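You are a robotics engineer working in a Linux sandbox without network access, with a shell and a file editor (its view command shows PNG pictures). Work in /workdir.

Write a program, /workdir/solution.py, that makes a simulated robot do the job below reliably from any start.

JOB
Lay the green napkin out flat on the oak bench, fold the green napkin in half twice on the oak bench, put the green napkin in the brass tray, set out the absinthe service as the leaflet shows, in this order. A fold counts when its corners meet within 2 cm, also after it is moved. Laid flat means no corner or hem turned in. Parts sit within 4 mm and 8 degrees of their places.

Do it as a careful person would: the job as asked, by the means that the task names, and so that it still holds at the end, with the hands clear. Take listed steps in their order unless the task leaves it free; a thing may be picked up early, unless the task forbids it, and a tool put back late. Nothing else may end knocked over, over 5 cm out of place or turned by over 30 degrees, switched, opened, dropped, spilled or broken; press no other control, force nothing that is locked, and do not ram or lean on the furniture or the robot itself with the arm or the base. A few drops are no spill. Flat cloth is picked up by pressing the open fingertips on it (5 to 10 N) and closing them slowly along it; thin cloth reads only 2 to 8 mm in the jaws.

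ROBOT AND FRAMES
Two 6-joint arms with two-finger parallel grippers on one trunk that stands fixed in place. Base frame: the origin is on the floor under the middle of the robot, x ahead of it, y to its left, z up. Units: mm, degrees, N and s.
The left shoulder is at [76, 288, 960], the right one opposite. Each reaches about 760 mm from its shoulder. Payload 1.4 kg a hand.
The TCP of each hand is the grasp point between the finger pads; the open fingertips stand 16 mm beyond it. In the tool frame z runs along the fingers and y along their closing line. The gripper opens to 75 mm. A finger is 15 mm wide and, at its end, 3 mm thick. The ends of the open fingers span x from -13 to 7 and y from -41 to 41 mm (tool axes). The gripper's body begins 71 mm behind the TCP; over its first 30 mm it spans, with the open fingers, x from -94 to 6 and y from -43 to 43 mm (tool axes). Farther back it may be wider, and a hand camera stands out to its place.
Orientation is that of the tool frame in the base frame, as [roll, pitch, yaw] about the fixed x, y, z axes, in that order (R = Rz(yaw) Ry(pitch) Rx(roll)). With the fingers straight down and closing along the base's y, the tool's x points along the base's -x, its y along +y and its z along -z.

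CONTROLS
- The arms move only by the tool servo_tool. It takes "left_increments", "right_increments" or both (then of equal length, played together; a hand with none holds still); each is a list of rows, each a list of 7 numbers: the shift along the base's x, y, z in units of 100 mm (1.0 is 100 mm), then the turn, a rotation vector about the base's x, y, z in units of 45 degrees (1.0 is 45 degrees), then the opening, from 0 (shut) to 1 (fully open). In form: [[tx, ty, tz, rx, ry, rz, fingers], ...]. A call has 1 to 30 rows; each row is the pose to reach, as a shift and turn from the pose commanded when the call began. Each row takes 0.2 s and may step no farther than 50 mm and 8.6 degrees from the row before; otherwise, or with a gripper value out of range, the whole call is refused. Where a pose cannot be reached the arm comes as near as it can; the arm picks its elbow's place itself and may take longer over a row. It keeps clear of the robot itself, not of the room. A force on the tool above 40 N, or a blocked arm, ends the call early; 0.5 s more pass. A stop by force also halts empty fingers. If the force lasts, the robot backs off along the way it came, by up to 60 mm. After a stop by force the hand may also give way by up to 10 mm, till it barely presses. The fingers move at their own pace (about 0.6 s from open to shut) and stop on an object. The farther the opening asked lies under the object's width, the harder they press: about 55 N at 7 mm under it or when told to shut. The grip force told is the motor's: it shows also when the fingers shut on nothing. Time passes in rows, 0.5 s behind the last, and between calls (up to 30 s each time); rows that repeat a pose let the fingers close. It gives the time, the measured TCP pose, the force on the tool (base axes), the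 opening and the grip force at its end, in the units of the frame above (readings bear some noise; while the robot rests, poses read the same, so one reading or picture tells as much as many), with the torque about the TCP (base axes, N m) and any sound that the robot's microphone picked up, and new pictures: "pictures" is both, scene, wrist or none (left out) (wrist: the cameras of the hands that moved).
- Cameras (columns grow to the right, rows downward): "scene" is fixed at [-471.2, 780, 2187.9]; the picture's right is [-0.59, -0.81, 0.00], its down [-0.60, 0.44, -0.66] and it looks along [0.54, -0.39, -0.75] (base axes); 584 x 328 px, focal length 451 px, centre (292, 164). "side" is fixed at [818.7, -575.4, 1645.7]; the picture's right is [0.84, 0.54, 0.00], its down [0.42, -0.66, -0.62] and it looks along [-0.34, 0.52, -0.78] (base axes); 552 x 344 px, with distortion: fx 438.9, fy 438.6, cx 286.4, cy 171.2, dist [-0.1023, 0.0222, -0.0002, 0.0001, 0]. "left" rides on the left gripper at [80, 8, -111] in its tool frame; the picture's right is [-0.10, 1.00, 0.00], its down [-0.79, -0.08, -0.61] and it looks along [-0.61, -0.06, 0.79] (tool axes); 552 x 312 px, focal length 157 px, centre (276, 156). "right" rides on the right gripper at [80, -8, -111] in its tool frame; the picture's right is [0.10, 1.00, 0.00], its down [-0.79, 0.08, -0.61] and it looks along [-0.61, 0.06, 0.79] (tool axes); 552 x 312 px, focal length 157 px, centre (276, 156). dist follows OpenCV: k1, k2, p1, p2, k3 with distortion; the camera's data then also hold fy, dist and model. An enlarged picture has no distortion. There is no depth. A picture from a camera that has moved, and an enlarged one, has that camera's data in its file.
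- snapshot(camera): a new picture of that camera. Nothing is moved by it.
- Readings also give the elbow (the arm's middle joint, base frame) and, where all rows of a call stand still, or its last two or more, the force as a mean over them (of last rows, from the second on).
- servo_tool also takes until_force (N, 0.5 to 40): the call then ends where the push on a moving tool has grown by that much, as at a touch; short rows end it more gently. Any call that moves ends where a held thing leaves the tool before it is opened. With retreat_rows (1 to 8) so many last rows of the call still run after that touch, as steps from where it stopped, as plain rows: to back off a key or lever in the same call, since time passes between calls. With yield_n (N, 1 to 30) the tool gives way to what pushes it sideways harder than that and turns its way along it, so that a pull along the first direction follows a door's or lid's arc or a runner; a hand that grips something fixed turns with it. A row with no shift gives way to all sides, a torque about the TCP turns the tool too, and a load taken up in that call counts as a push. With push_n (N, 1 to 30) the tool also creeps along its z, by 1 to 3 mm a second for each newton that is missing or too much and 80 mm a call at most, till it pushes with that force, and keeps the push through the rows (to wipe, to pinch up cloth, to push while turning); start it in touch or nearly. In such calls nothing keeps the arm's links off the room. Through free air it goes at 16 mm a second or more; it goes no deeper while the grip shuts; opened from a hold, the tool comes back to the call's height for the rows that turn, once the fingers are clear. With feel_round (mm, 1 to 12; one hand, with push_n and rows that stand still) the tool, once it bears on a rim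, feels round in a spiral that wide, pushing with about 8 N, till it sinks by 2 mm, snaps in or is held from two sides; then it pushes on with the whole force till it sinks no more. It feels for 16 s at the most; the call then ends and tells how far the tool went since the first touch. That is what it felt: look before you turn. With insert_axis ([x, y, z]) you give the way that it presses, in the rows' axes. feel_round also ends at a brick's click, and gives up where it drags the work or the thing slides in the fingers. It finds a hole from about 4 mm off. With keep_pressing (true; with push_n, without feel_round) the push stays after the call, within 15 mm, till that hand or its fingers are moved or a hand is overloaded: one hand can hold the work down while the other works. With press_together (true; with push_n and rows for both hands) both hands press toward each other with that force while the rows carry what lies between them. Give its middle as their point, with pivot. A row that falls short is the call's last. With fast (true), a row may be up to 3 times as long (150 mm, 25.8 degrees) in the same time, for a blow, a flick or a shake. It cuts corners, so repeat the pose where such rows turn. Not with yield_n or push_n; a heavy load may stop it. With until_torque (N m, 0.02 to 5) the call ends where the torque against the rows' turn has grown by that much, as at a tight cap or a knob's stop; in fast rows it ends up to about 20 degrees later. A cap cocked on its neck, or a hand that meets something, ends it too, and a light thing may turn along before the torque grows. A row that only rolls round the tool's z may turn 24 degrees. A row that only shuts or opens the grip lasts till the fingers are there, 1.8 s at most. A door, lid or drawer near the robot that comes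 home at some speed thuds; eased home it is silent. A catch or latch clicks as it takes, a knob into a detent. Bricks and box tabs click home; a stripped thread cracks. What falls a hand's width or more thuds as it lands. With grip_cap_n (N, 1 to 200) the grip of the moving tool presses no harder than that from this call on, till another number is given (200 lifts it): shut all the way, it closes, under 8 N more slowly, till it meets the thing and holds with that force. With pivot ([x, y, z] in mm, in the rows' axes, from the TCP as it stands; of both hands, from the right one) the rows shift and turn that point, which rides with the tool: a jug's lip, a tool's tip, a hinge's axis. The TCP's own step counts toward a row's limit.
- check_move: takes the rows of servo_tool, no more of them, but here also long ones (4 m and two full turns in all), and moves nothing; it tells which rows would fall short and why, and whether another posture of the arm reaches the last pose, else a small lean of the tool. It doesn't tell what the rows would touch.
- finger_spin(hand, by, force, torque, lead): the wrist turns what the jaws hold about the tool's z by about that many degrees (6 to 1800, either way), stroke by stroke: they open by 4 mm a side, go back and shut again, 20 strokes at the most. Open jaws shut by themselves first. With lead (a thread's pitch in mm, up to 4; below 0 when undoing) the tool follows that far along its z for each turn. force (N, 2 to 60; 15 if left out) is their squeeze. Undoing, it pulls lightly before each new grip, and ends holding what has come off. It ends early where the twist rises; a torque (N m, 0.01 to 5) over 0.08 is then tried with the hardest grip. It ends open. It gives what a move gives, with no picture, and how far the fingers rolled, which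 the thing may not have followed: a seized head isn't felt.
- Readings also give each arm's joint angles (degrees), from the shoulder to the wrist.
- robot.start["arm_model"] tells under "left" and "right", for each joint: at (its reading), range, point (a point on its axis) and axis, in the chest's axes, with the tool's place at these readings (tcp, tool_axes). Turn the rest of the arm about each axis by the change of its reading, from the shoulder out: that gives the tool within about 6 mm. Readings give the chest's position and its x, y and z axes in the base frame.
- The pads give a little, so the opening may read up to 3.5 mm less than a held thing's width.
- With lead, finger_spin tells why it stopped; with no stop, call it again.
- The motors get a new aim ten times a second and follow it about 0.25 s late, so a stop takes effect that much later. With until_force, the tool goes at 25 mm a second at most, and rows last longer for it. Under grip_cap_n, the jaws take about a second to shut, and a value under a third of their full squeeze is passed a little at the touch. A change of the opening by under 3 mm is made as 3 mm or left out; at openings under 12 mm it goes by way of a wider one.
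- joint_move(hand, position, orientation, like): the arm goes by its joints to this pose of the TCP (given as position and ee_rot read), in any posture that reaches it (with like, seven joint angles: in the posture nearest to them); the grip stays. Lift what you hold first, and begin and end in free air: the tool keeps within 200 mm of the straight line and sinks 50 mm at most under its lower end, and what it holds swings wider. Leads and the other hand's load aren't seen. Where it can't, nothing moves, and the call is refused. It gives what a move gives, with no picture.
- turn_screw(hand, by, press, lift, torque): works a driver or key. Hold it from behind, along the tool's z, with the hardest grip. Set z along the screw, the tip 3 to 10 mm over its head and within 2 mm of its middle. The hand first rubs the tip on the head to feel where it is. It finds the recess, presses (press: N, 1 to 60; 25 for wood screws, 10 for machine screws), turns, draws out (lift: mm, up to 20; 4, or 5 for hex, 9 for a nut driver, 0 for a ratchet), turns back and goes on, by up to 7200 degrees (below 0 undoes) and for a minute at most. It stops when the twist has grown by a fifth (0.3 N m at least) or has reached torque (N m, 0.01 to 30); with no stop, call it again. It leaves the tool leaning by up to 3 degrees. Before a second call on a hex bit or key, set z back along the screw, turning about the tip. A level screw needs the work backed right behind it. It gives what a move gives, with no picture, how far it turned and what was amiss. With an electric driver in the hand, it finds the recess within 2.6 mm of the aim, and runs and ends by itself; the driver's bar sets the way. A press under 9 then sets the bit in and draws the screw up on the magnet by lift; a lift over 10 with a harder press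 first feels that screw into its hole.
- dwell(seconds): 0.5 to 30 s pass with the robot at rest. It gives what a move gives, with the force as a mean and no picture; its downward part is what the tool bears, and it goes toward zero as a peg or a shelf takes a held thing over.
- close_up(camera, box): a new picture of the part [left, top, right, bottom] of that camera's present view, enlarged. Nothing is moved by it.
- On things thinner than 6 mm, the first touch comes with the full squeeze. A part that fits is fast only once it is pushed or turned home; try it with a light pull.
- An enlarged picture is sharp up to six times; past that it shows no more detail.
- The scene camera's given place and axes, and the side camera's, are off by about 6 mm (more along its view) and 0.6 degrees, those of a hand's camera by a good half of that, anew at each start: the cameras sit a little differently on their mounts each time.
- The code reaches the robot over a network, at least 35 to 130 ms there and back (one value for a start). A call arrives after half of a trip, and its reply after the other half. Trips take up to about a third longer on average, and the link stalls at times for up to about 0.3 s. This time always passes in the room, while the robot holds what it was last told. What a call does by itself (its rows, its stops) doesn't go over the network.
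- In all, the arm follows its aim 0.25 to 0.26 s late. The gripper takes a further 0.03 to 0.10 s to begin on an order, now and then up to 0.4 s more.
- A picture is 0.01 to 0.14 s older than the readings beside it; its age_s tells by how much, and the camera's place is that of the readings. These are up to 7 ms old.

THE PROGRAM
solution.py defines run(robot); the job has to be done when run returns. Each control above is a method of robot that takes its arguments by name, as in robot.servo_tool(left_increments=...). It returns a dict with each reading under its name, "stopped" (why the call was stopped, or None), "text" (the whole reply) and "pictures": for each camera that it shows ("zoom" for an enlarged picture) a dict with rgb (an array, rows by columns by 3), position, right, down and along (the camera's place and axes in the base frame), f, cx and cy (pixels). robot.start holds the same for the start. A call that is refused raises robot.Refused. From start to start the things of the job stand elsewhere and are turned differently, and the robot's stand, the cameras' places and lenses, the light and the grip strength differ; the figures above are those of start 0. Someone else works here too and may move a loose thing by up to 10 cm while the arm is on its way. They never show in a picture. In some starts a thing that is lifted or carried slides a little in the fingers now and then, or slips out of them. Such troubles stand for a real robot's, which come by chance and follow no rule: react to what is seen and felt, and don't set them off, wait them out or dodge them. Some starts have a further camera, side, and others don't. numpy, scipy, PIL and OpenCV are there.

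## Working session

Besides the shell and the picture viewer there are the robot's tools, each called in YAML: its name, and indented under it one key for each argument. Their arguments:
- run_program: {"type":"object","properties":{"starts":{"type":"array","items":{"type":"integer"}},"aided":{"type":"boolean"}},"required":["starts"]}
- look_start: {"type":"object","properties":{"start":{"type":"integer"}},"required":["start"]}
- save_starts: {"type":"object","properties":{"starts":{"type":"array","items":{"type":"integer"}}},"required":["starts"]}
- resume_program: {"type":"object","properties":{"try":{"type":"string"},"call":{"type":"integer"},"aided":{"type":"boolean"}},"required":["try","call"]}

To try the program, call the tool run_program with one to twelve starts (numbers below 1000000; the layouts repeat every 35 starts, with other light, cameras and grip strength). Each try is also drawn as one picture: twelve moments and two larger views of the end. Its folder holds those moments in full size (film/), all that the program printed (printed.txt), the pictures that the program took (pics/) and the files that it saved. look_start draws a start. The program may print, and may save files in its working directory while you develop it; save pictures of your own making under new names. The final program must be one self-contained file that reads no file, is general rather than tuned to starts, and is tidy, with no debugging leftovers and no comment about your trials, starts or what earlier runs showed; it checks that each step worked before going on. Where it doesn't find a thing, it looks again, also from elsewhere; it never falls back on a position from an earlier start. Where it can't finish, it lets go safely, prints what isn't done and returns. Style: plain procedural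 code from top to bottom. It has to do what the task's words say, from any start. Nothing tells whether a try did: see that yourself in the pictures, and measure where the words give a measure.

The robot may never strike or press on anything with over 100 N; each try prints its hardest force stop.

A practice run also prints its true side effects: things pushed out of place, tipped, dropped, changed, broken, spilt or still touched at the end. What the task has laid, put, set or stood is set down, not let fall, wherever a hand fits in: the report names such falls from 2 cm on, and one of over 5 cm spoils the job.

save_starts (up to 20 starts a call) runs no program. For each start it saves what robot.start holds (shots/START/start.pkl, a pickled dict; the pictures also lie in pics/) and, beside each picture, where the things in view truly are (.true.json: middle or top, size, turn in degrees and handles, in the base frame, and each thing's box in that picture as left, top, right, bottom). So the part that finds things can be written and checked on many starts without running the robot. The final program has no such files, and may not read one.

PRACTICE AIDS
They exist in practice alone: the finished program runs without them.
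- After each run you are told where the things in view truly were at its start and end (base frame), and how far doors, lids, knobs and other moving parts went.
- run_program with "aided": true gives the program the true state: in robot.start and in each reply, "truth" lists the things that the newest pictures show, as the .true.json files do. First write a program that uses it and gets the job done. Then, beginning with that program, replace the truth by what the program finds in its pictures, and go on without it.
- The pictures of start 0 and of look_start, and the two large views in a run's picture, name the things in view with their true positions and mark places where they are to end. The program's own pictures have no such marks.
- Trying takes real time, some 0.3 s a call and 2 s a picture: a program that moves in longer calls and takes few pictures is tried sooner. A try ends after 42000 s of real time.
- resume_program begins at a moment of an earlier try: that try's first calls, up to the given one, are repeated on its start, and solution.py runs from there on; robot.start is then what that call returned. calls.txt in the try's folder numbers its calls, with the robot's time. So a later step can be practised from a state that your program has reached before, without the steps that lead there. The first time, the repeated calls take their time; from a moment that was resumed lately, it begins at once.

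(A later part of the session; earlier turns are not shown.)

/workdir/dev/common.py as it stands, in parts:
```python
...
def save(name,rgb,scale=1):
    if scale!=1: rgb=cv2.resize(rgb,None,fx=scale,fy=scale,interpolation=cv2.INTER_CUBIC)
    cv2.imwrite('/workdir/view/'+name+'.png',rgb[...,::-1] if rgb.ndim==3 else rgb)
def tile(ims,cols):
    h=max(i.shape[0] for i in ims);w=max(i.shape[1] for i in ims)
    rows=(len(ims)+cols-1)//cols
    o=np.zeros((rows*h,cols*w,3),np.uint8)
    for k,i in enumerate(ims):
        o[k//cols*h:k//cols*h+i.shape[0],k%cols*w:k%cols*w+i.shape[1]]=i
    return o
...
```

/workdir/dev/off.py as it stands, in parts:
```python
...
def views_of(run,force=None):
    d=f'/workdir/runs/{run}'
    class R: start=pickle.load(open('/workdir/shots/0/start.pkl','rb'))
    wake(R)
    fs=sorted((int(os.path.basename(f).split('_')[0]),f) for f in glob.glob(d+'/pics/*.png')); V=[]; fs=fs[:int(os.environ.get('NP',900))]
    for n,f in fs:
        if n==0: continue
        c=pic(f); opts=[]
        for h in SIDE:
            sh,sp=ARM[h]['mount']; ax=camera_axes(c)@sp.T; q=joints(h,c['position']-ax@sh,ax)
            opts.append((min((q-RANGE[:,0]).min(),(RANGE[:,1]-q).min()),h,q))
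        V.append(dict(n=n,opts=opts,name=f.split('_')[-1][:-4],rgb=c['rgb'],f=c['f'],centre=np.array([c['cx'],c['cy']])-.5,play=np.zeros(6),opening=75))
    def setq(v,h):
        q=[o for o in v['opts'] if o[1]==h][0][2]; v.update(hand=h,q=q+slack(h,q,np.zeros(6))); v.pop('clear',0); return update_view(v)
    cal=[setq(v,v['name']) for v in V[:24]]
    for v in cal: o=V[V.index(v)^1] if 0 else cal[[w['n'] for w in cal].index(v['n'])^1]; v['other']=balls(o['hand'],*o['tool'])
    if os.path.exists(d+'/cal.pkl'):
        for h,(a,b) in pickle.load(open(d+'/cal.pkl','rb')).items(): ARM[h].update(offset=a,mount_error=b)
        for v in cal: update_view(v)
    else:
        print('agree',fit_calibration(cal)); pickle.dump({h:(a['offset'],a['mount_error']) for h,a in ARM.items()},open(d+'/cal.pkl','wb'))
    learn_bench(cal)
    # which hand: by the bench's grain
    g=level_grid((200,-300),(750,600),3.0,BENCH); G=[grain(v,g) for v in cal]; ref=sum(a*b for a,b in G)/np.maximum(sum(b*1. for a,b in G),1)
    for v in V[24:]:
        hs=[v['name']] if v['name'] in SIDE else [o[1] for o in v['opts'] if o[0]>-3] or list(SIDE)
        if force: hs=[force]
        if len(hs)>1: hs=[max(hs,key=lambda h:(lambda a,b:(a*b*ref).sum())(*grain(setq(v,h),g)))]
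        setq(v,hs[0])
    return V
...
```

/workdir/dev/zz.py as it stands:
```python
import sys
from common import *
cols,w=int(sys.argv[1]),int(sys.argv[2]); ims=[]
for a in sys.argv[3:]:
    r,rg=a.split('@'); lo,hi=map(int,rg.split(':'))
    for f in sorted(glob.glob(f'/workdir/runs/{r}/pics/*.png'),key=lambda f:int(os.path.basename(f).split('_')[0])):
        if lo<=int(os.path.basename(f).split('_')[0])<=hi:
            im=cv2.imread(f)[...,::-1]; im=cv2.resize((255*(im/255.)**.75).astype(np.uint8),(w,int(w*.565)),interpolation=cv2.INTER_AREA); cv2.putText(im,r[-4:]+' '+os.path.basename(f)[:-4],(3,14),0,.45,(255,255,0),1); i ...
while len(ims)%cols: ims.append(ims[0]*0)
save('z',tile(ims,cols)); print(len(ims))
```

```bash
cd /workdir/dev; sed -i "s|for f in glob.glob(d+'/pics/\*.png')); V=\[\]|for f in glob.glob(d+'/pics/*.png')); V=[]; fs=fs[:int(os.environ.get('NP',900))]|" off.py; grep -n "fs=sorted" off.py; (time NP=800 python3 off.py 136_start1110 > /tmp/o1110.txt 2>&1) 2>&1 | grep real & (time NP=800 python3 off.py 136_start1113 > /tmp/o1113.txt 2>&1) 2>&1 | grep real; wait; cat /tmp/o1110.txt /tmp/o1113.txt
```

```text
11:    fs=sorted((int(os.path.basename(f).split('_')[0]),f) for f in glob.glob(d+'/pics/*.png')); V=[]; fs=fs[:int(os.environ.get('NP',900))]
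real	1m37.643s
real	1m40.006s
136_start1110
agree 0.9181818181818182
#187 0.14 
#296 0.91 lacks [-3,48] sharp [1,1,0,1] miss [0,0,12,0] short 44 sides 10 dent 36 
#331 0.97 lacks [18,7] sharp [1,1,0,1] miss [0,0,0,0] short 12 sides 10 dent 13 
#383 0.98 lacks [4,10] sharp [1,1,1,1] miss [0,0,0,0] short 2 sides 7 dent 7 FLAT
#433 0.94 lacks [3,26] sharp [1,1,0,1] miss [0,0,16,0] short 2 sides 29 dent 4 
#467 0.97 lacks [10,4] sharp [1,1,1,1] miss [0,0,0,0] short 2 sides 19 dent 10 
#501 0.99 lacks [1,7] sharp [1,1,1,1] miss [0,0,0,0] short 2 sides 10 dent 6 FLAT
#566 0.88 lacks [26,55] sharp [1,1,1,0] miss [0,0,0,31] short 64 sides 27 dent 36 
#594 0.95 lacks [2,34] sharp [1,1,1,0] miss [0,0,0,31] short 54 sides 10 dent 19 
#629 0.91 lacks [33,22] sharp [1,1,1,0] miss [0,0,0,32] short 35 sides 29 dent 5 
#658 0.97 lacks [4,22] sharp [1,1,1,0] miss [0,0,0,37] short 47 sides 8 dent 9 
#707 0.65 lacks [102,68] sharp [1,0,1,1] miss [0,0,0,0] short 52 sides 61 dent 50 
#754 0.92 lacks [16,49] sharp [1,1,1,0] miss [0,0,0,0] short 1 sides 40 dent 5 
#781 0.94 lacks [1,35] sharp [1,1,1,0] miss [0,0,0,0] short 2 sides 38 dent 6 
#815 0.89 lacks [24,16] sharp [1,1,1,1] miss [0,0,0,0] short 2 sides 33 dent 10 
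#849 0.95 lacks [9,26] sharp [1,1,0,1] miss [0,0,0,0] short 11 sides 17 dent 11 
#884 0.91 lacks [19,16] sharp [1,1,1,1] miss [0,0,0,0] short 2 sides 33 dent 8 
#934 0.74 lacks [71,59] sharp [1,0,1,1] miss [0,0,0,0] short 34 sides 64 dent 30 
#963 0.97 lacks [-1,20] sharp [1,1,1,1] miss [0,0,0,0] short 1 sides 20 dent 8 
#995 0.96 lacks [15,10] sharp [1,1,0,1] miss [0,0,0,0] short 12 sides 16 dent 10 
#1027 0.96 lacks [6,10] sharp [1,1,1,1] miss [0,0,0,0] short 2 sides 16 dent 10 
#1060 0.97 lacks [9,13] sharp [1,1,0,1] miss [0,0,0,0] short 11 sides 17 dent 9 
#1091 0.96 lacks [7,10] sharp [1,1,1,1] miss [0,0,0,0] short 2 sides 16 dent 8 
#1140 0.89 lacks [17,41] sharp [0,1,1,1] miss [39,0,0,0] short 41 sides 27 dent 14 
#1168 0.90 lacks [33,17] sharp [0,1,1,1] miss [25,0,0,0] short 30 sides 24 dent 16 
#1195 0.96 lacks [1,22] sharp [1,1,1,1] miss [0,0,0,0] short 2 sides 19 dent 6 
#1229 0.93 lacks [18,8] sharp [1,1,1,1] miss [0,0,0,0] short 1 sides 19 dent 10 
#1262 0.96 lacks [-1,16] sharp [1,1,1,1] miss [0,0,0,0] short 2 sides 18 dent 6 
#1296 0.94 lacks [12,9] sharp [1,1,1,1] miss [0,0,0,0] short 2 sides 19 dent 9 
#1346 0.91 lacks [1,41] sharp [1,1,1,1] miss [0,0,0,0] short 2 sides 27 dent 6 
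#1373 0.88 lacks [39,12] sharp [1,1,1,1] miss [0,0,0,0] short 2 sides 23 dent 13 
#1401 0.95 lacks [-1,21] sharp [1,1,1,1] miss [0,0,0,0] short 2 sides 16 dent 8 
#1435 0.93 lacks [15,6] sharp [1,1,1,1] miss [0,0,0,0] short 2 sides 15 dent 11 
#1463 0.95 lacks [1,17] sharp [1,1,1,1] miss [0,0,0,0] short 2 sides 18 dent 8 
#1495 0.94 lacks [12,11] sharp [1,1,1,1] miss [0,0,0,0] short 2 sides 18 dent 10 
#1547 0.93 lacks [17,14] sharp [1,1,1,1] miss [0,0,0,0] short 2 sides 24 dent 5 
#1574 0.94 lacks [7,19] sharp [1,1,1,1] miss [0,0,0,0] short 2 sides 25 dent 5 
#1605 0.92 lacks [22,9] sharp [1,1,1,1] miss [0,0,0,0] short 2 sides 21 dent 10 
#1638 0.95 lacks [6,14] sharp [1,1,1,1] miss [0,0,0,0] short 2 sides 18 dent 5 
#1669 0.94 lacks [15,10] sharp [1,1,1,1] miss [0,0,0,0] short 1 sides 21 dent 6 
#1702 0.95 lacks [6,15] sharp [1,1,1,1] miss [0,0,0,0] short 2 sides 19 dent 6 
#1751 0.88 lacks [29,41] sharp [1,1,1,1] miss [0,0,0,0] short 2 sides 54 dent 6 
#1778 0.89 lacks [34,9] sharp [1,1,1,1] miss [0,0,0,0] short 2 sides 25 dent 15 
#1807 0.94 lacks [9,17] sharp [1,1,1,1] miss [0,0,0,0] short 2 sides 21 dent 5 
#1834 0.93 lacks [19,12] sharp [1,1,1,1] miss [0,0,0,0] short 2 sides 23 dent 6 
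#1861 0.94 lacks [7,16] sharp [1,1,1,1] miss [0,0,0,0] short 2 sides 19 dent 5 
#1893 0.93 lacks [18,11] sharp [1,1,1,1] miss [0,0,0,0] short 2 sides 24 dent 8 
#1941 0.88 lacks [39,8] sharp [1,1,1,1] miss [0,0,0,0] short 2 sides 27 dent 12 
#1968 0.95 lacks [8,15] sharp [1,1,1,1] miss [0,0,0,0] short 1 sides 21 dent 6 
#2000 0.94 lacks [14,11] sharp [1,1,1,1] miss [0,0,0,0] short 2 sides 19 dent 5 
#2033 0.95 lacks [8,14] sharp [1,1,1,1] miss [0,0,0,0] short 2 sides 19 dent 3 
#2064 0.94 lacks [15,11] sharp [1,1,1,1] miss [0,0,0,0] short 2 sides 18 dent 5 
#2096 0.95 lacks [7,14] sharp [1,1,1,1] miss [0,0,0,0] short 2 sides 19 dent 6 
#2146 0.79 lacks [64,15] sharp [1,0,1,1] miss [0,0,0,0] short 8 sides 53 dent 30 
#2173 0.94 lacks [8,18] sharp [1,1,1,1] miss [0,0,0,0] short 2 sides 29 dent 10 
#2204 0.91 lacks [23,10] sharp [1,1,1,1] miss [0,0,0,0] short 2 sides 23 dent 13 
#2237 0.95 lacks [9,13] sharp [1,1,1,1] miss [0,0,0,0] short 2 sides 22 dent 4 
#2268 0.94 lacks [24,12] sharp [1,1,0,1] miss [0,0,0,0] short 11 sides 18 dent 9 
#2301 0.95 lacks [18,13] sharp [1,1,0,1] miss [0,0,0,0] short 11 sides 20 dent 10 
#2350 0.88 lacks [35,37] sharp [0,1,1,1] miss [0,0,0,0] short 2 sides 55 dent 8 
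#2378 0.88 lacks [42,7] sharp [1,1,1,1] miss [0,0,0,0] short 2 sides 29 dent 15 
#2405 0.93 lacks [7,18] sharp [1,1,1,1] miss [0,0,0,0] short 1 sides 21 dent 8 
#2438 0.92 lacks [21,11] sharp [1,1,1,1] miss [0,0,0,0] short 2 sides 20 dent 9 
#2467 0.94 lacks [8,17] sharp [1,1,1,1] miss [0,0,0,0] short 2 sides 23 dent 7 
#2498 0.93 lacks [20,11] sharp [1,1,1,1] miss [0,0,0,0] short 2 sides 21 dent 6 
#2548 0.73 lacks [66,93] sharp [1,0,1,1] miss [0,0,0,0] short 3 sides 102 dent 9 
#2578 0.88 lacks [0,56] sharp [1,0,1,1] miss [0,14,0,0] short 59 sides 12 dent 42 
#2610 0.80 lacks [45,39] sharp [1,0,0,1] miss [0,14,0,0] short 39 sides 31 dent 31 
#2644 0.92 lacks [0,26] sharp [1,1,1,1] miss [0,0,0,0] short 2 sides 28 dent 11 
#2677 0.92 lacks [10,8] sharp [1,1,1,1] miss [0,0,0,0] short 2 sides 18 dent 13 
#2727 0.88 lacks [32,6] sharp [1,1,1,1] miss [0,0,0,0] short 2 sides 38 dent 18 
#2760 0.94 lacks [9,17] sharp [1,1,1,1] miss [0,0,0,0] short 2 sides 21 dent 4 
#2793 0.93 lacks [18,6] sharp [1,1,1,1] miss [0,0,0,0] short 2 sides 18 dent 5 
#2825 0.94 lacks [9,13] sharp [1,1,1,1] miss [0,0,0,0] short 2 sides 18 dent 6 
#2859 0.94 lacks [15,6] sharp [1,1,1,1] miss [0,0,0,0] short 2 sides 17 dent 5 
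#2892 0.95 lacks [9,14] sharp [1,1,1,1] miss [0,0,0,0] short 2 sides 19 dent 4 
#2941 0.85 lacks [31,42] sharp [1,1,1,1] miss [0,0,0,0] short 2 sides 56 dent 22 
#2968 0.80 lacks [64,10] sharp [1,0,1,1] miss [0,0,0,0] short 47 sides 19 dent 48 
136_start1113
agree 0.9192251461988304
#137 0.13 
#319 0.29 
#422 0.71 lacks [65,92] sharp [1,1,1,1] miss [0,0,0,0] short 2 sides 78 dent 45 
#449 0.91 lacks [52,12] sharp [1,1,1,1] miss [0,0,0,0] short 37 sides 23 dent 35 
#479 0.88 lacks [18,42] sharp [1,1,1,1] miss [0,0,0,0] short 2 sides 38 dent 12 
#508 0.88 lacks [21,38] sharp [1,1,1,1] miss [0,0,0,0] short 2 sides 39 dent 9 
#535 0.88 lacks [51,11] sharp [1,1,1,1] miss [0,0,0,0] short 2 sides 34 dent 22 
#579 0.78 lacks [106,35] sharp [0,1,1,0] miss [0,0,0,0] short 63 sides 50 dent 44 
#608 0.89 lacks [9,45] sharp [0,1,1,1] miss [32,0,0,0] short 32 sides 24 dent 13 
#636 0.84 lacks [74,12] sharp [0,1,1,1] miss [0,0,0,0] short 45 sides 21 dent 51 
#680 0.86 lacks [42,38] sharp [0,1,1,1] miss [64,0,0,0] short 78 sides 26 dent 50 
#707 0.87 lacks [69,11] sharp [0,1,1,1] miss [45,0,0,0] short 90 sides 15 dent 54 
#735 0.84 lacks [76,46] sharp [0,1,1,1] miss [0,0,0,0] short 70 sides 26 dent 45 
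#762 0.83 lacks [113,9] sharp [0,1,1,1] miss [0,0,0,0] short 81 sides 30 dent 51 
#807 0.60 
#917 0.25 
#1012 0.67 lacks [84,76] sharp [0,0,1,0] miss [0,19,0,0] short 36 sides 82 dent 75 
#1042 0.73 lacks [20,101] sharp [0,0,1,0] miss [0,19,0,18] short 65 sides 46 dent 52 
#1079 0.88 lacks [41,20] sharp [1,1,1,0] miss [0,0,0,18] short 2 sides 41 dent 14 
#1106 0.86 lacks [16,43] sharp [1,1,1,0] miss [0,0,0,17] short 2 sides 40 dent 22 
#1155 0.83 lacks [58,16] sharp [1,1,1,0] miss [0,0,0,22] short 38 sides 25 dent 36 
#1184 0.85 lacks [14,47] sharp [1,1,1,0] miss [0,0,0,20] short 2 sides 44 dent 20 
#1210 0.90 lacks [29,23] sharp [1,1,1,1] miss [0,0,0,0] short 2 sides 42 dent 6 
#1239 0.87 lacks [15,37] sharp [1,1,1,0] miss [0,0,0,15] short 2 sides 42 dent 17 
#1266 0.88 lacks [40,23] sharp [1,1,1,1] miss [0,0,0,0] short 2 sides 42 dent 10 
#1321 0.79 lacks [20,59] sharp [1,1,0,0] miss [0,0,0,18] short 50 sides 43 dent 41 
#1347 0.89 lacks [35,25] sharp [1,1,1,1] miss [0,0,0,0] short 2 sides 41 dent 13 
#1376 0.85 lacks [16,41] sharp [1,1,1,0] miss [0,0,0,14] short 2 sides 35 dent 21 
#1423 0.86 lacks [52,23] sharp [1,1,1,1] miss [0,0,0,0] short 37 sides 22 dent 26 
#1451 0.85 lacks [16,55] sharp [1,1,1,1] miss [0,0,0,0] short 2 sides 45 dent 20 
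#1483 0.88 lacks [43,20] sharp [1,1,1,1] miss [0,0,0,0] short 2 sides 41 dent 10 
#1511 0.86 lacks [18,49] sharp [1,1,1,1] miss [0,0,0,0] short 2 sides 44 dent 17 
#1543 0.89 lacks [38,21] sharp [1,1,1,1] miss [0,0,0,0] short 1 sides 41 dent 9 
#1586 0.77 lacks [25,74] sharp [1,1,0,0] miss [0,0,0,14] short 44 sides 10 dent 44 
#1618 0.89 lacks [37,23] sharp [1,1,1,1] miss [0,0,0,0] short 2 sides 45 dent 8 
#1646 0.85 lacks [14,54] sharp [1,1,1,1] miss [0,0,0,0] short 1 sides 46 dent 19 
#1680 0.86 lacks [23,45] sharp [1,1,1,1] miss [0,0,0,0] short 2 sides 41 dent 11 
#1713 0.89 lacks [39,20] sharp [1,1,1,1] miss [0,0,0,0] short 2 sides 41 dent 9 
#1759 0.84 lacks [62,22] sharp [1,1,0,0] miss [0,0,0,18] short 27 sides 28 dent 50 
#1792 0.84 lacks [25,52] sharp [1,1,0,0] miss [0,0,0,18] short 39 sides 32 dent 21 
#1823 0.92 lacks [26,24] sharp [1,1,1,1] miss [0,0,0,0] short 2 sides 34 dent 4 
#1851 0.89 lacks [7,47] sharp [1,1,1,1] miss [0,0,0,0] short 2 sides 31 dent 13 
#1883 0.88 lacks [37,24] sharp [1,1,1,1] miss [0,0,0,0] short 2 sides 32 dent 6 
#1926 0.77 lacks [5,91] sharp [1,1,1,1] miss [0,0,0,0] short 77 sides 33 dent 68 
#1958 0.88 lacks [37,20] sharp [1,1,1,1] miss [0,0,0,0] short 2 sides 28 dent 13 
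#1987 0.89 lacks [6,34] sharp [1,1,1,0] miss [0,0,0,12] short 2 sides 29 dent 13 
#2038 0.91 lacks [23,24] sharp [1,1,1,1] miss [0,0,0,0] short 2 sides 24 dent 7 
#2064 0.91 lacks [23,21] sharp [1,1,1,1] miss [0,0,0,0] short 2 sides 23 dent 7 
#2091 0.90 lacks [8,36] sharp [1,1,1,1] miss [0,0,0,0] short 2 sides 23 dent 10 
#2124 0.91 lacks [22,20] sharp [1,1,1,1] miss [0,0,0,0] short 2 sides 23 dent 7 
#2151 0.91 lacks [9,34] sharp [1,1,1,1] miss [0,0,0,0] short 2 sides 23 dent 11 
#2209 0.76 lacks [28,78] sharp [1,1,1,0] miss [0,0,0,20] short 69 sides 37 dent 62 
#2240 0.77 lacks [21,80] sharp [1,1,0,0] miss [0,0,10,17] short 59 sides 44 dent 43 
#2272 0.91 lacks [21,22] sharp [1,1,1,1] miss [0,0,0,0] short 2 sides 23 dent 6 
#2304 0.92 lacks [21,20] sharp [1,1,1,1] miss [0,0,0,0] short 2 sides 22 dent 7 
#2331 0.91 lacks [12,22] sharp [1,1,1,0] miss [0,0,0,13] short 2 sides 22 dent 10 
#2380 0.87 lacks [39,12] sharp [1,1,1,0] miss [0,0,0,17] short 2 sides 29 dent 11 
#2407 0.88 lacks [5,38] sharp [1,1,1,0] miss [0,0,0,13] short 31 sides 23 dent 13 
#2440 0.92 lacks [21,14] sharp [1,1,1,0] miss [0,0,0,14] short 2 sides 22 dent 7 
#2468 0.90 lacks [6,29] sharp [1,1,1,0] miss [0,0,0,12] short 2 sides 23 dent 10 
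#2530 0.86 lacks [37,45] sharp [1,1,1,1] miss [0,0,0,0] short 2 sides 46 dent 8 
#2564 0.92 lacks [27,19] sharp [1,1,1,1] miss [0,0,0,0] short 2 sides 25 dent 5 
#2593 0.91 lacks [11,25] sharp [1,1,1,0] miss [0,0,0,12] short 2 sides 26 dent 7 
#2636 0.89 lacks [34,18] sharp [1,1,1,1] miss [0,0,0,0] short 2 sides 26 dent 11 
#2663 0.90 lacks [13,40] sharp [1,1,1,1] miss [0,0,0,0] short 2 sides 30 dent 15 
#2695 0.90 lacks [30,21] sharp [1,1,1,1] miss [0,0,0,0] short 2 sides 32 dent 6 
#2723 0.90 lacks [8,41] sharp [1,1,1,1] miss [0,0,0,0] short 2 sides 29 dent 10 
#2756 0.90 lacks [28,26] sharp [1,1,1,1] miss [0,0,0,0] short 2 sides 28 dent 6 
#2799 0.86 lacks [3,49] sharp [1,1,1,0] miss [0,0,0,15] short 42 sides 34 dent 23 
#2830 0.93 lacks [15,21] sharp [1,1,1,1] miss [0,0,0,0] short 2 sides 22 dent 6 
#2856 0.93 lacks [18,21] sharp [1,1,1,1] miss [0,0,0,0] short 2 sides 22 dent 6 
#2883 0.92 lacks [8,24] sharp [1,1,1,0] miss [0,0,0,13] short 2 sides 20 dent 7 
#2931 0.87 lacks [40,21] sharp [1,1,1,1] miss [0,0,0,0] short 2 sides 32 dent 10 
#2958 0.89 lacks [7,39] sharp [1,1,1,1] miss [0,0,0,0] short 2 sides 24 dent 12 
#2990 0.90 lacks [26,22] sharp [1,1,1,1] miss [0,0,0,0] short 2 sides 23 dent 6 
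#3018 0.90 lacks [8,36] sharp [1,1,1,1] miss [0,0,0,0] short 2 sides 24 dent 11 
#3051 0.92 lacks [22,19] sharp [1,1,1,1] miss [0,0,0,0] short 2 sides 23 dent 6 
#3094 0.83 lacks [22,50] sharp [1,1,1,0] miss [0,0,0,17] short 43 sides 27 dent 40 
#3125 0.84 lacks [6,50] sharp [1,1,1,0] miss [0,0,0,17] short 39 sides 41 dent 27 
#3157 0.92 lacks [17,20] sharp [1,1,1,1] miss [0,0,0,0] short 2 sides 23 dent 7 
#3184 0.92 lacks [19,21] sharp [1,1,1,1] miss [0,0,0,0] short 2 sides 23 dent 6 
```

```bash
cd /workdir/dev; cat oo.py; python3 - <<'E'
from common import *
ims=[cv2.imread(f'/workdir/runs/136_start1110/o{n:04d}.png')[...,::-1] for n in (383,433,501,566,658,781,1091,2096)]+[cv2.imread(f'/workdir/runs/136_start1113/o{n:04d}.png')[...,::-1] for n in (422,449,479,508,1210,1543,2124,3184)]
save('z',tile(ims,4))
E
```

```text
import sys,glob,cv2,numpy as np,os
cols,w=int(sys.argv[1]),int(sys.argv[2]); ims=[]
for a in sys.argv[3:]:
    r,sl=a.split('@'); fs=sorted(glob.glob(f'/workdir/runs/{r}/o[0-9]*.png'))
    for s in sl.split(','):
        lo,hi=(map(int,s.split(':')) if ':' in s else (int(s),int(s)))
        ims+=[cv2.resize(cv2.imread(f),(w,int(w*.95)),interpolation=cv2.INTER_AREA) for f in fs if lo<=int(f[-8:-4])<=hi]
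while len(ims)%cols: ims.append(ims[0]*0)
os.system('rm -f /workdir/view/z.png')
cv2.imwrite('/workdir/view/z.png',np.vstack([np.hstack(ims[i:i+cols]) for i in range(0,len(ims),cols)]))
```

View /workdir/view/z.png

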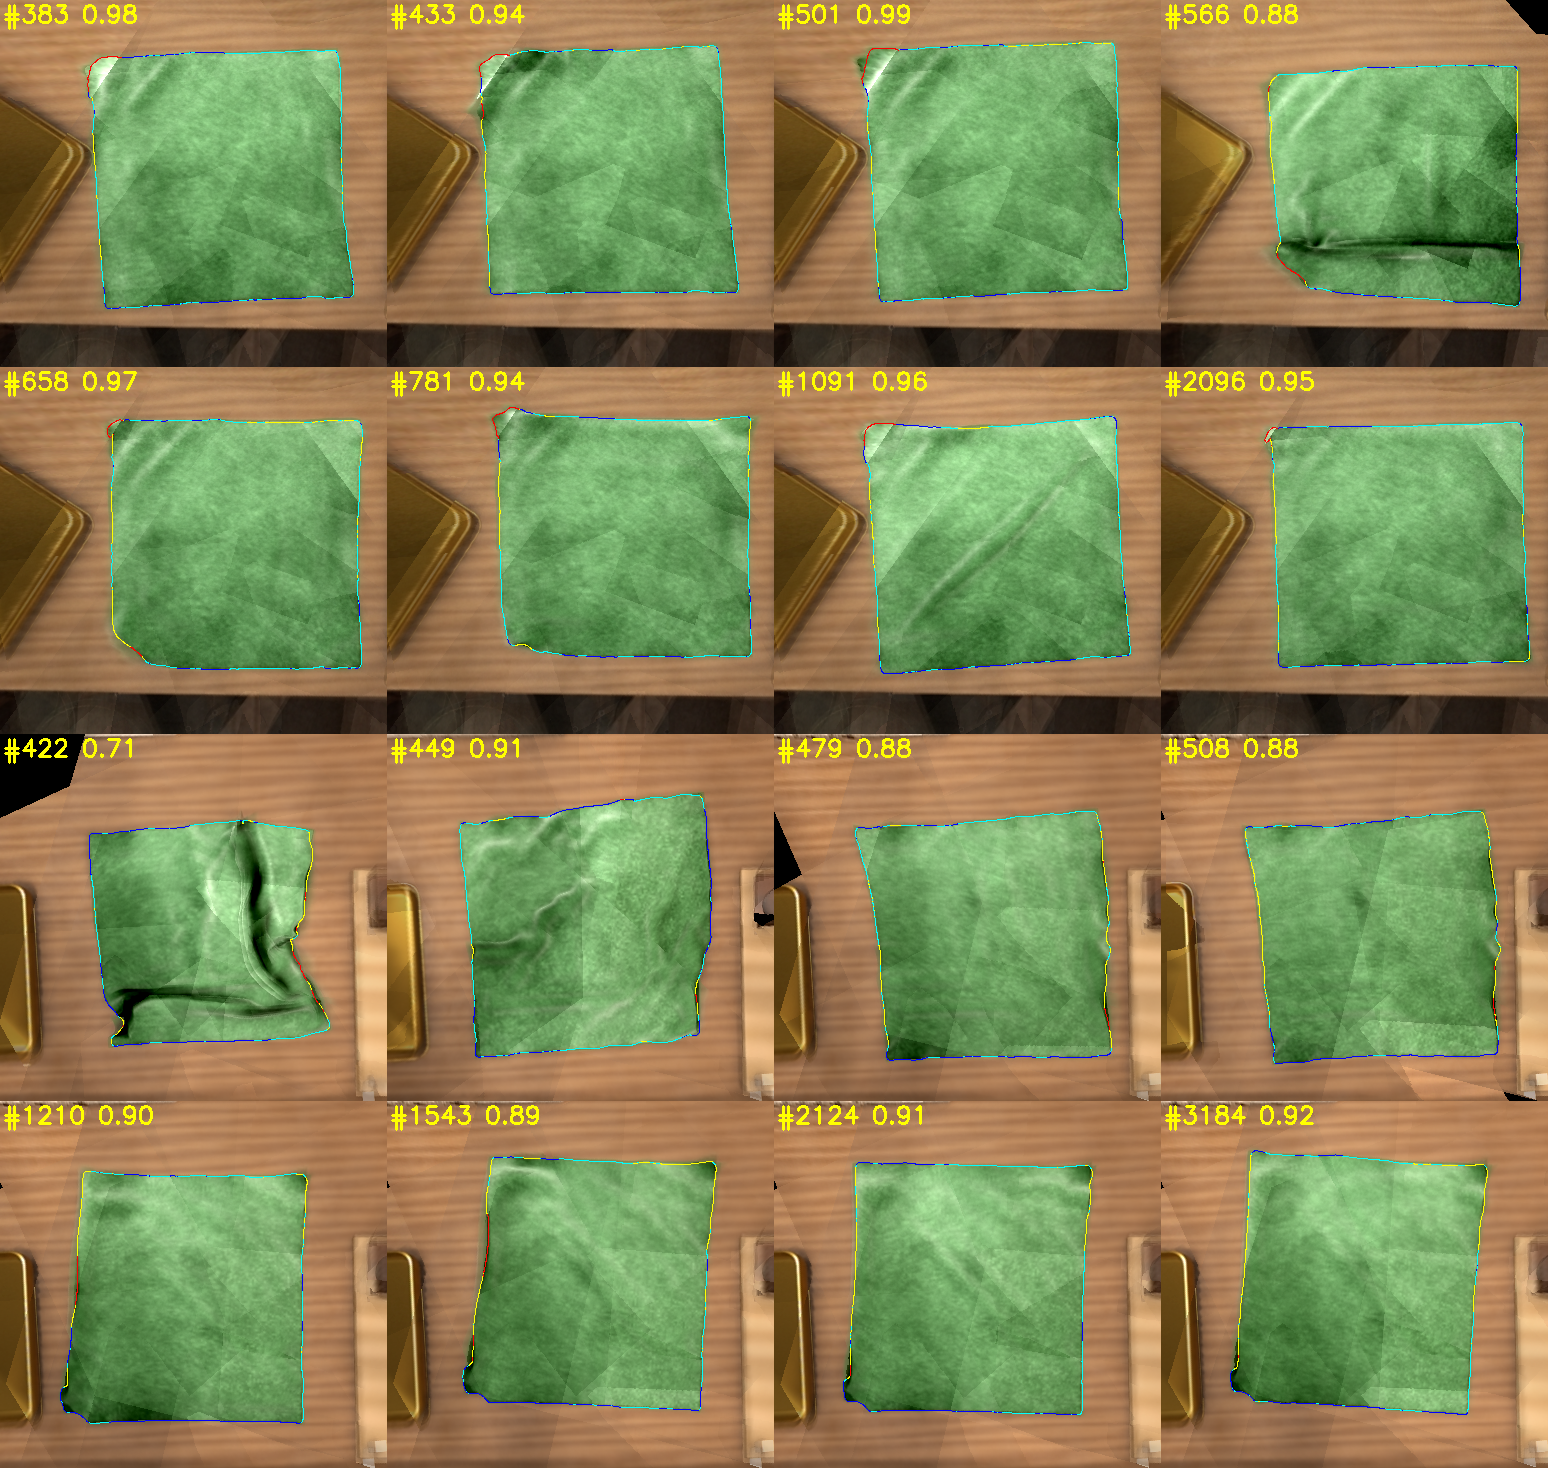

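```bash
cd /workdir/dev; (NP=420 python3 off.py 136_start1101 > /tmp/o1101.txt 2>&1) & (NP=420 python3 off.py 136_start1108 > /tmp/o1108.txt 2>&1); wait; cat /tmp/o1101.txt /tmp/o1108.txt; head -5 ../runs/136_start1110/calls.txt; sed -n 383,412p ../runs/136_start1110/calls.txt | cut -c1-150
```

```text
136_start1101
agree 0.9307502061005771
#236 0.95 lacks [21,19] sharp [1,1,1,1] miss [0,0,0,0] short 2 sides 19 dent 5 
#266 0.98 lacks [-1,10] sharp [1,1,1,1] miss [0,0,0,0] short 2 sides 16 dent 2 
#299 0.98 lacks [3,10] sharp [1,1,1,1] miss [0,0,0,0] short 2 sides 6 dent 3 FLAT
#333 0.99 lacks [5,1] sharp [1,1,1,1] miss [0,0,0,0] short 2 sides 3 dent 3 FLAT
#387 0.89 lacks [36,28] sharp [1,1,1,1] miss [0,0,0,0] short 2 sides 59 dent 11 
#414 0.98 lacks [4,13] sharp [1,1,1,1] miss [0,0,0,0] short 2 sides 28 dent 4 
#445 0.99 lacks [6,3] sharp [1,1,1,1] miss [0,0,0,0] short 2 sides 8 dent 3 FLAT
#498 0.85 lacks [43,37] sharp [1,1,1,1] miss [0,0,0,0] short 1 sides 70 dent 10 
#525 0.97 lacks [8,15] sharp [1,1,1,1] miss [0,0,0,0] short 2 sides 24 dent 7 
#558 0.99 lacks [9,3] sharp [1,1,1,1] miss [0,0,0,0] short 2 sides 10 dent 1 FLAT
#610 0.89 lacks [37,24] sharp [1,1,1,1] miss [0,0,0,0] short 2 sides 54 dent 8 
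#638 0.99 lacks [5,8] sharp [1,1,1,1] miss [0,0,0,0] short 2 sides 13 dent 1 FLAT
#669 0.99 lacks [5,5] sharp [1,1,1,1] miss [0,0,0,0] short 2 sides 5 dent 1 FLAT
#722 0.92 lacks [30,19] sharp [1,1,1,1] miss [0,0,0,0] short 2 sides 41 dent 7 
#750 0.83 lacks [51,49] sharp [0,1,1,1] miss [0,0,0,0] short 16 sides 43 dent 30 
136_start1108
agree 0.8702498425362166
#207 0.13 
#298 0.78 lacks [70,57] sharp [1,1,1,1] miss [0,0,0,0] short 2 sides 79 dent 17 
#329 0.87 lacks [19,49] sharp [0,1,1,1] miss [39,0,0,0] short 39 sides 25 dent 14 
#359 0.87 lacks [45,4] sharp [0,1,1,1] miss [27,0,0,0] short 43 sides 9 dent 43 
#407 0.94 lacks [26,19] sharp [0,1,1,1] miss [0,0,0,0] short 2 sides 30 dent 6 
#436 0.95 lacks [18,8] sharp [1,1,1,1] miss [0,0,0,0] short 2 sides 13 dent 8 FLAT
#467 0.95 lacks [17,13] sharp [0,1,1,1] miss [0,0,0,0] short 1 sides 24 dent 6 
#496 0.95 lacks [21,13] sharp [0,1,1,1] miss [0,0,0,0] short 2 sides 18 dent 7 
#542 0.76 lacks [63,53] sharp [0,0,1,0] miss [16,0,0,0] short 59 sides 24 dent 43 
#577 0.93 lacks [16,33] sharp [0,1,1,1] miss [0,0,0,0] short 1 sides 30 dent 5 
#606 0.91 lacks [39,5] sharp [0,1,1,1] miss [0,0,0,0] short 2 sides 24 dent 12 
#653 0.79 lacks [85,38] sharp [0,1,1,0] miss [0,0,0,0] short 59 sides 10 dent 52 
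#684 0.92 lacks [21,29] sharp [0,1,1,1] miss [0,0,0,0] short 2 sides 33 dent 2 
#714 0.94 lacks [31,-1] sharp [0,1,1,1] miss [0,0,0,0] short 2 sides 20 dent 7 
#760 0.98 lacks [10,5] sharp [1,1,1,1] miss [0,0,0,0] short 2 sides 10 dent 3 FLAT
#789 0.99 lacks [1,5] sharp [1,1,1,1] miss [0,0,0,0] short 2 sides 4 dent 4 FLAT
#929 0.20 
1 5.6 s servo_tool
2 5.6 s snapshot
3 5.7 s snapshot
4 8.9 s servo_tool
5 8.9 s snapshot
383 885.4 s servo_tool
384 885.5 s close_up
385 889.2 s servo_tool
386 889.3 s close_up
387 894.8 s servo_tool
388 899.4 s servo_tool
389 899.4 s close_up
390 902.2 s servo_tool
391 902.2 s close_up
392 907.7 s servo_tool
393 909.7 s servo_tool
394 911.9 s servo_tool
395 913.6 s servo_tool
396 915.8 s servo_tool
397 917.7 s servo_tool
398 919.5 s servo_tool
399 921.3 s servo_tool
400 923.2 s servo_tool
401 927.2 s servo_tool
402 931.0 s servo_tool
403 931.1 s close_up
404 934.6 s servo_tool
405 934.7 s close_up
406 938.7 s servo_tool
407 938.7 s close_up
408 942.3 s servo_tool
409 942.4 s close_up
410 948.6 s servo_tool
411 955.4 s servo_tool
412 955.4 s close_up
```

```bash
cd /workdir/dev; cat > cs.py <<'E'
import sys
r,a,b=sys.argv[1],int(sys.argv[2]),int(sys.argv[3]); L=[l.split() for l in open(f'/workdir/runs/{r}/calls.txt')]
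print(r,' '.join((f"[{L[k][0]}]" if int(L[k][0])%5==0 else '')+({'servo_tool':f"{float(L[k][1])-float(L[k-1][1]):.1f}",'close_up':'z','snapshot':'S'}.get(L[k][3],L[k][3]))+('!'+' '.join(L[k][4:]) if len(L[k])>4 else '') for k in range(a-1,b)))
E
python3 cs.py 136_start1101 333 388; python3 cs.py 136_start1101 445 498;python3 cs.py 136_start1101 558 610;python3 cs.py 136_start1101 669 722; python3 cs.py 136_start1110 383 433;python3 cs.py 136_start1110 501 566; python3 zz.py 4 400 136_start1101@334:372 136_start1101@446:480 136_start1110@384:417 136_start1110@502:548
```

```text
136_start1101 6.8 1.3 [335]z 6.6 2.8 z 3.2 [340]z 3.2 z 7.6 1.9 [345]2.2 1.8 2.1 2.0 1.8 [350]2.1 4.2 3.4 z 3.2 [355]z 3.8 z 3.4 z [360]5.8 4.0 z 3.2 z [365]3.2 z 3.4 z 5.6 [370]4.6 z 3.6 z 5.5 [375]2.0 2.2 1.7 2.4 1.8 [380]2.1 4.2 3.0 z 3.7 [385]z 4.4 z 3.6
136_start1101 [445]z 3.2 z 3.2 z [450]7.8 2.0 2.2 1.8 2.3 [455]2.0 1.8 2.2 4.1 3.4 [460]z 2.9 z 3.8 z [465]3.4 z 5.8 4.0 z [470]3.2 z 3.2 z 3.4 [475]z 5.9 4.7 z 3.6 [480]z 5.7 1.9 2.2 1.8 [485]2.4 1.8 1.7 2.0 4.0 [490]2.9 z 4.0 z 4.4 [495]z 3.6 z 5.8
136_start1101 7.7 2.0 [560]2.2 1.8 2.5 2.0 1.8 [565]1.8 2.1 4.2 3.4 z [570]3.0 z 3.8 z 3.4 [575]z 5.8 4.0 z 3.2 [580]z 3.2 z 3.2 z [585]5.7 4.6 z 3.6 z [590]5.9 2.0 2.2 1.8 1.9 [595]1.8 2.2 4.0 2.9 z [600]3.8 z 4.4 z 3.6 [605]z 5.8 4.0 z 3.5 [610]z
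136_start1101 3.5 [670]z 3.8 z 5.4 2.6 [675]2.8 2.0 2.1 6.2 z [680]6.7 3.4 z 1.9 1.8 [685]5.4 2.7 z 6.0 z [690]2.5 z 3.8 z 3.4 [695]2.0 z 2.6 1.2 1.9 [700]2.4 1.7 2.4 1.8 z [705]1.8 z z 2.3 1.7 [710]2.6 2.6 2.1 1.8 2.6 [715]2.5 2.2 2.8 1.7 1.6 [720]2.2 1.9 2.1
136_start1110 3.6 z [385]3.7 z 5.5 4.6 z [390]2.8 z 5.5 2.0 2.2 [395]1.7 2.2 1.9 1.8 1.8 [400]1.9 4.0 3.8 z 3.5 [405]z 4.0 z 3.6 z [410]6.2 6.8 z 3.6 z [415]3.5 z 3.8 z 5.7 [420]4.6 z 2.8 z 4.8 [425]2.0 2.1 1.8 2.0 1.9 [430]1.8 1.8 1.9 3.2
136_start1110 6.6 2.7 z 5.7 [505]6.8 0.8 z 3.6 z [510]3.5 z 3.8 z 5.7 [515]2.0 2.2 1.7 2.4 2.0 [520]1.7 2.2 3.8 3.3 z [525]3.6 z 4.0 z 3.6 [530]z 6.1 6.8 0.8 z [535]3.6 z 3.5 z 3.7 [540]z 5.4 5.1 z 2.8 [545]z 5.8 1.9 2.4 1.8 [550]2.4 2.1 1.8 1.9 2.0 [555]3.8 5.4 z 6.6 2.8 [560]z 4.0 z 3.6 z [565]6.2 6.8
24
```

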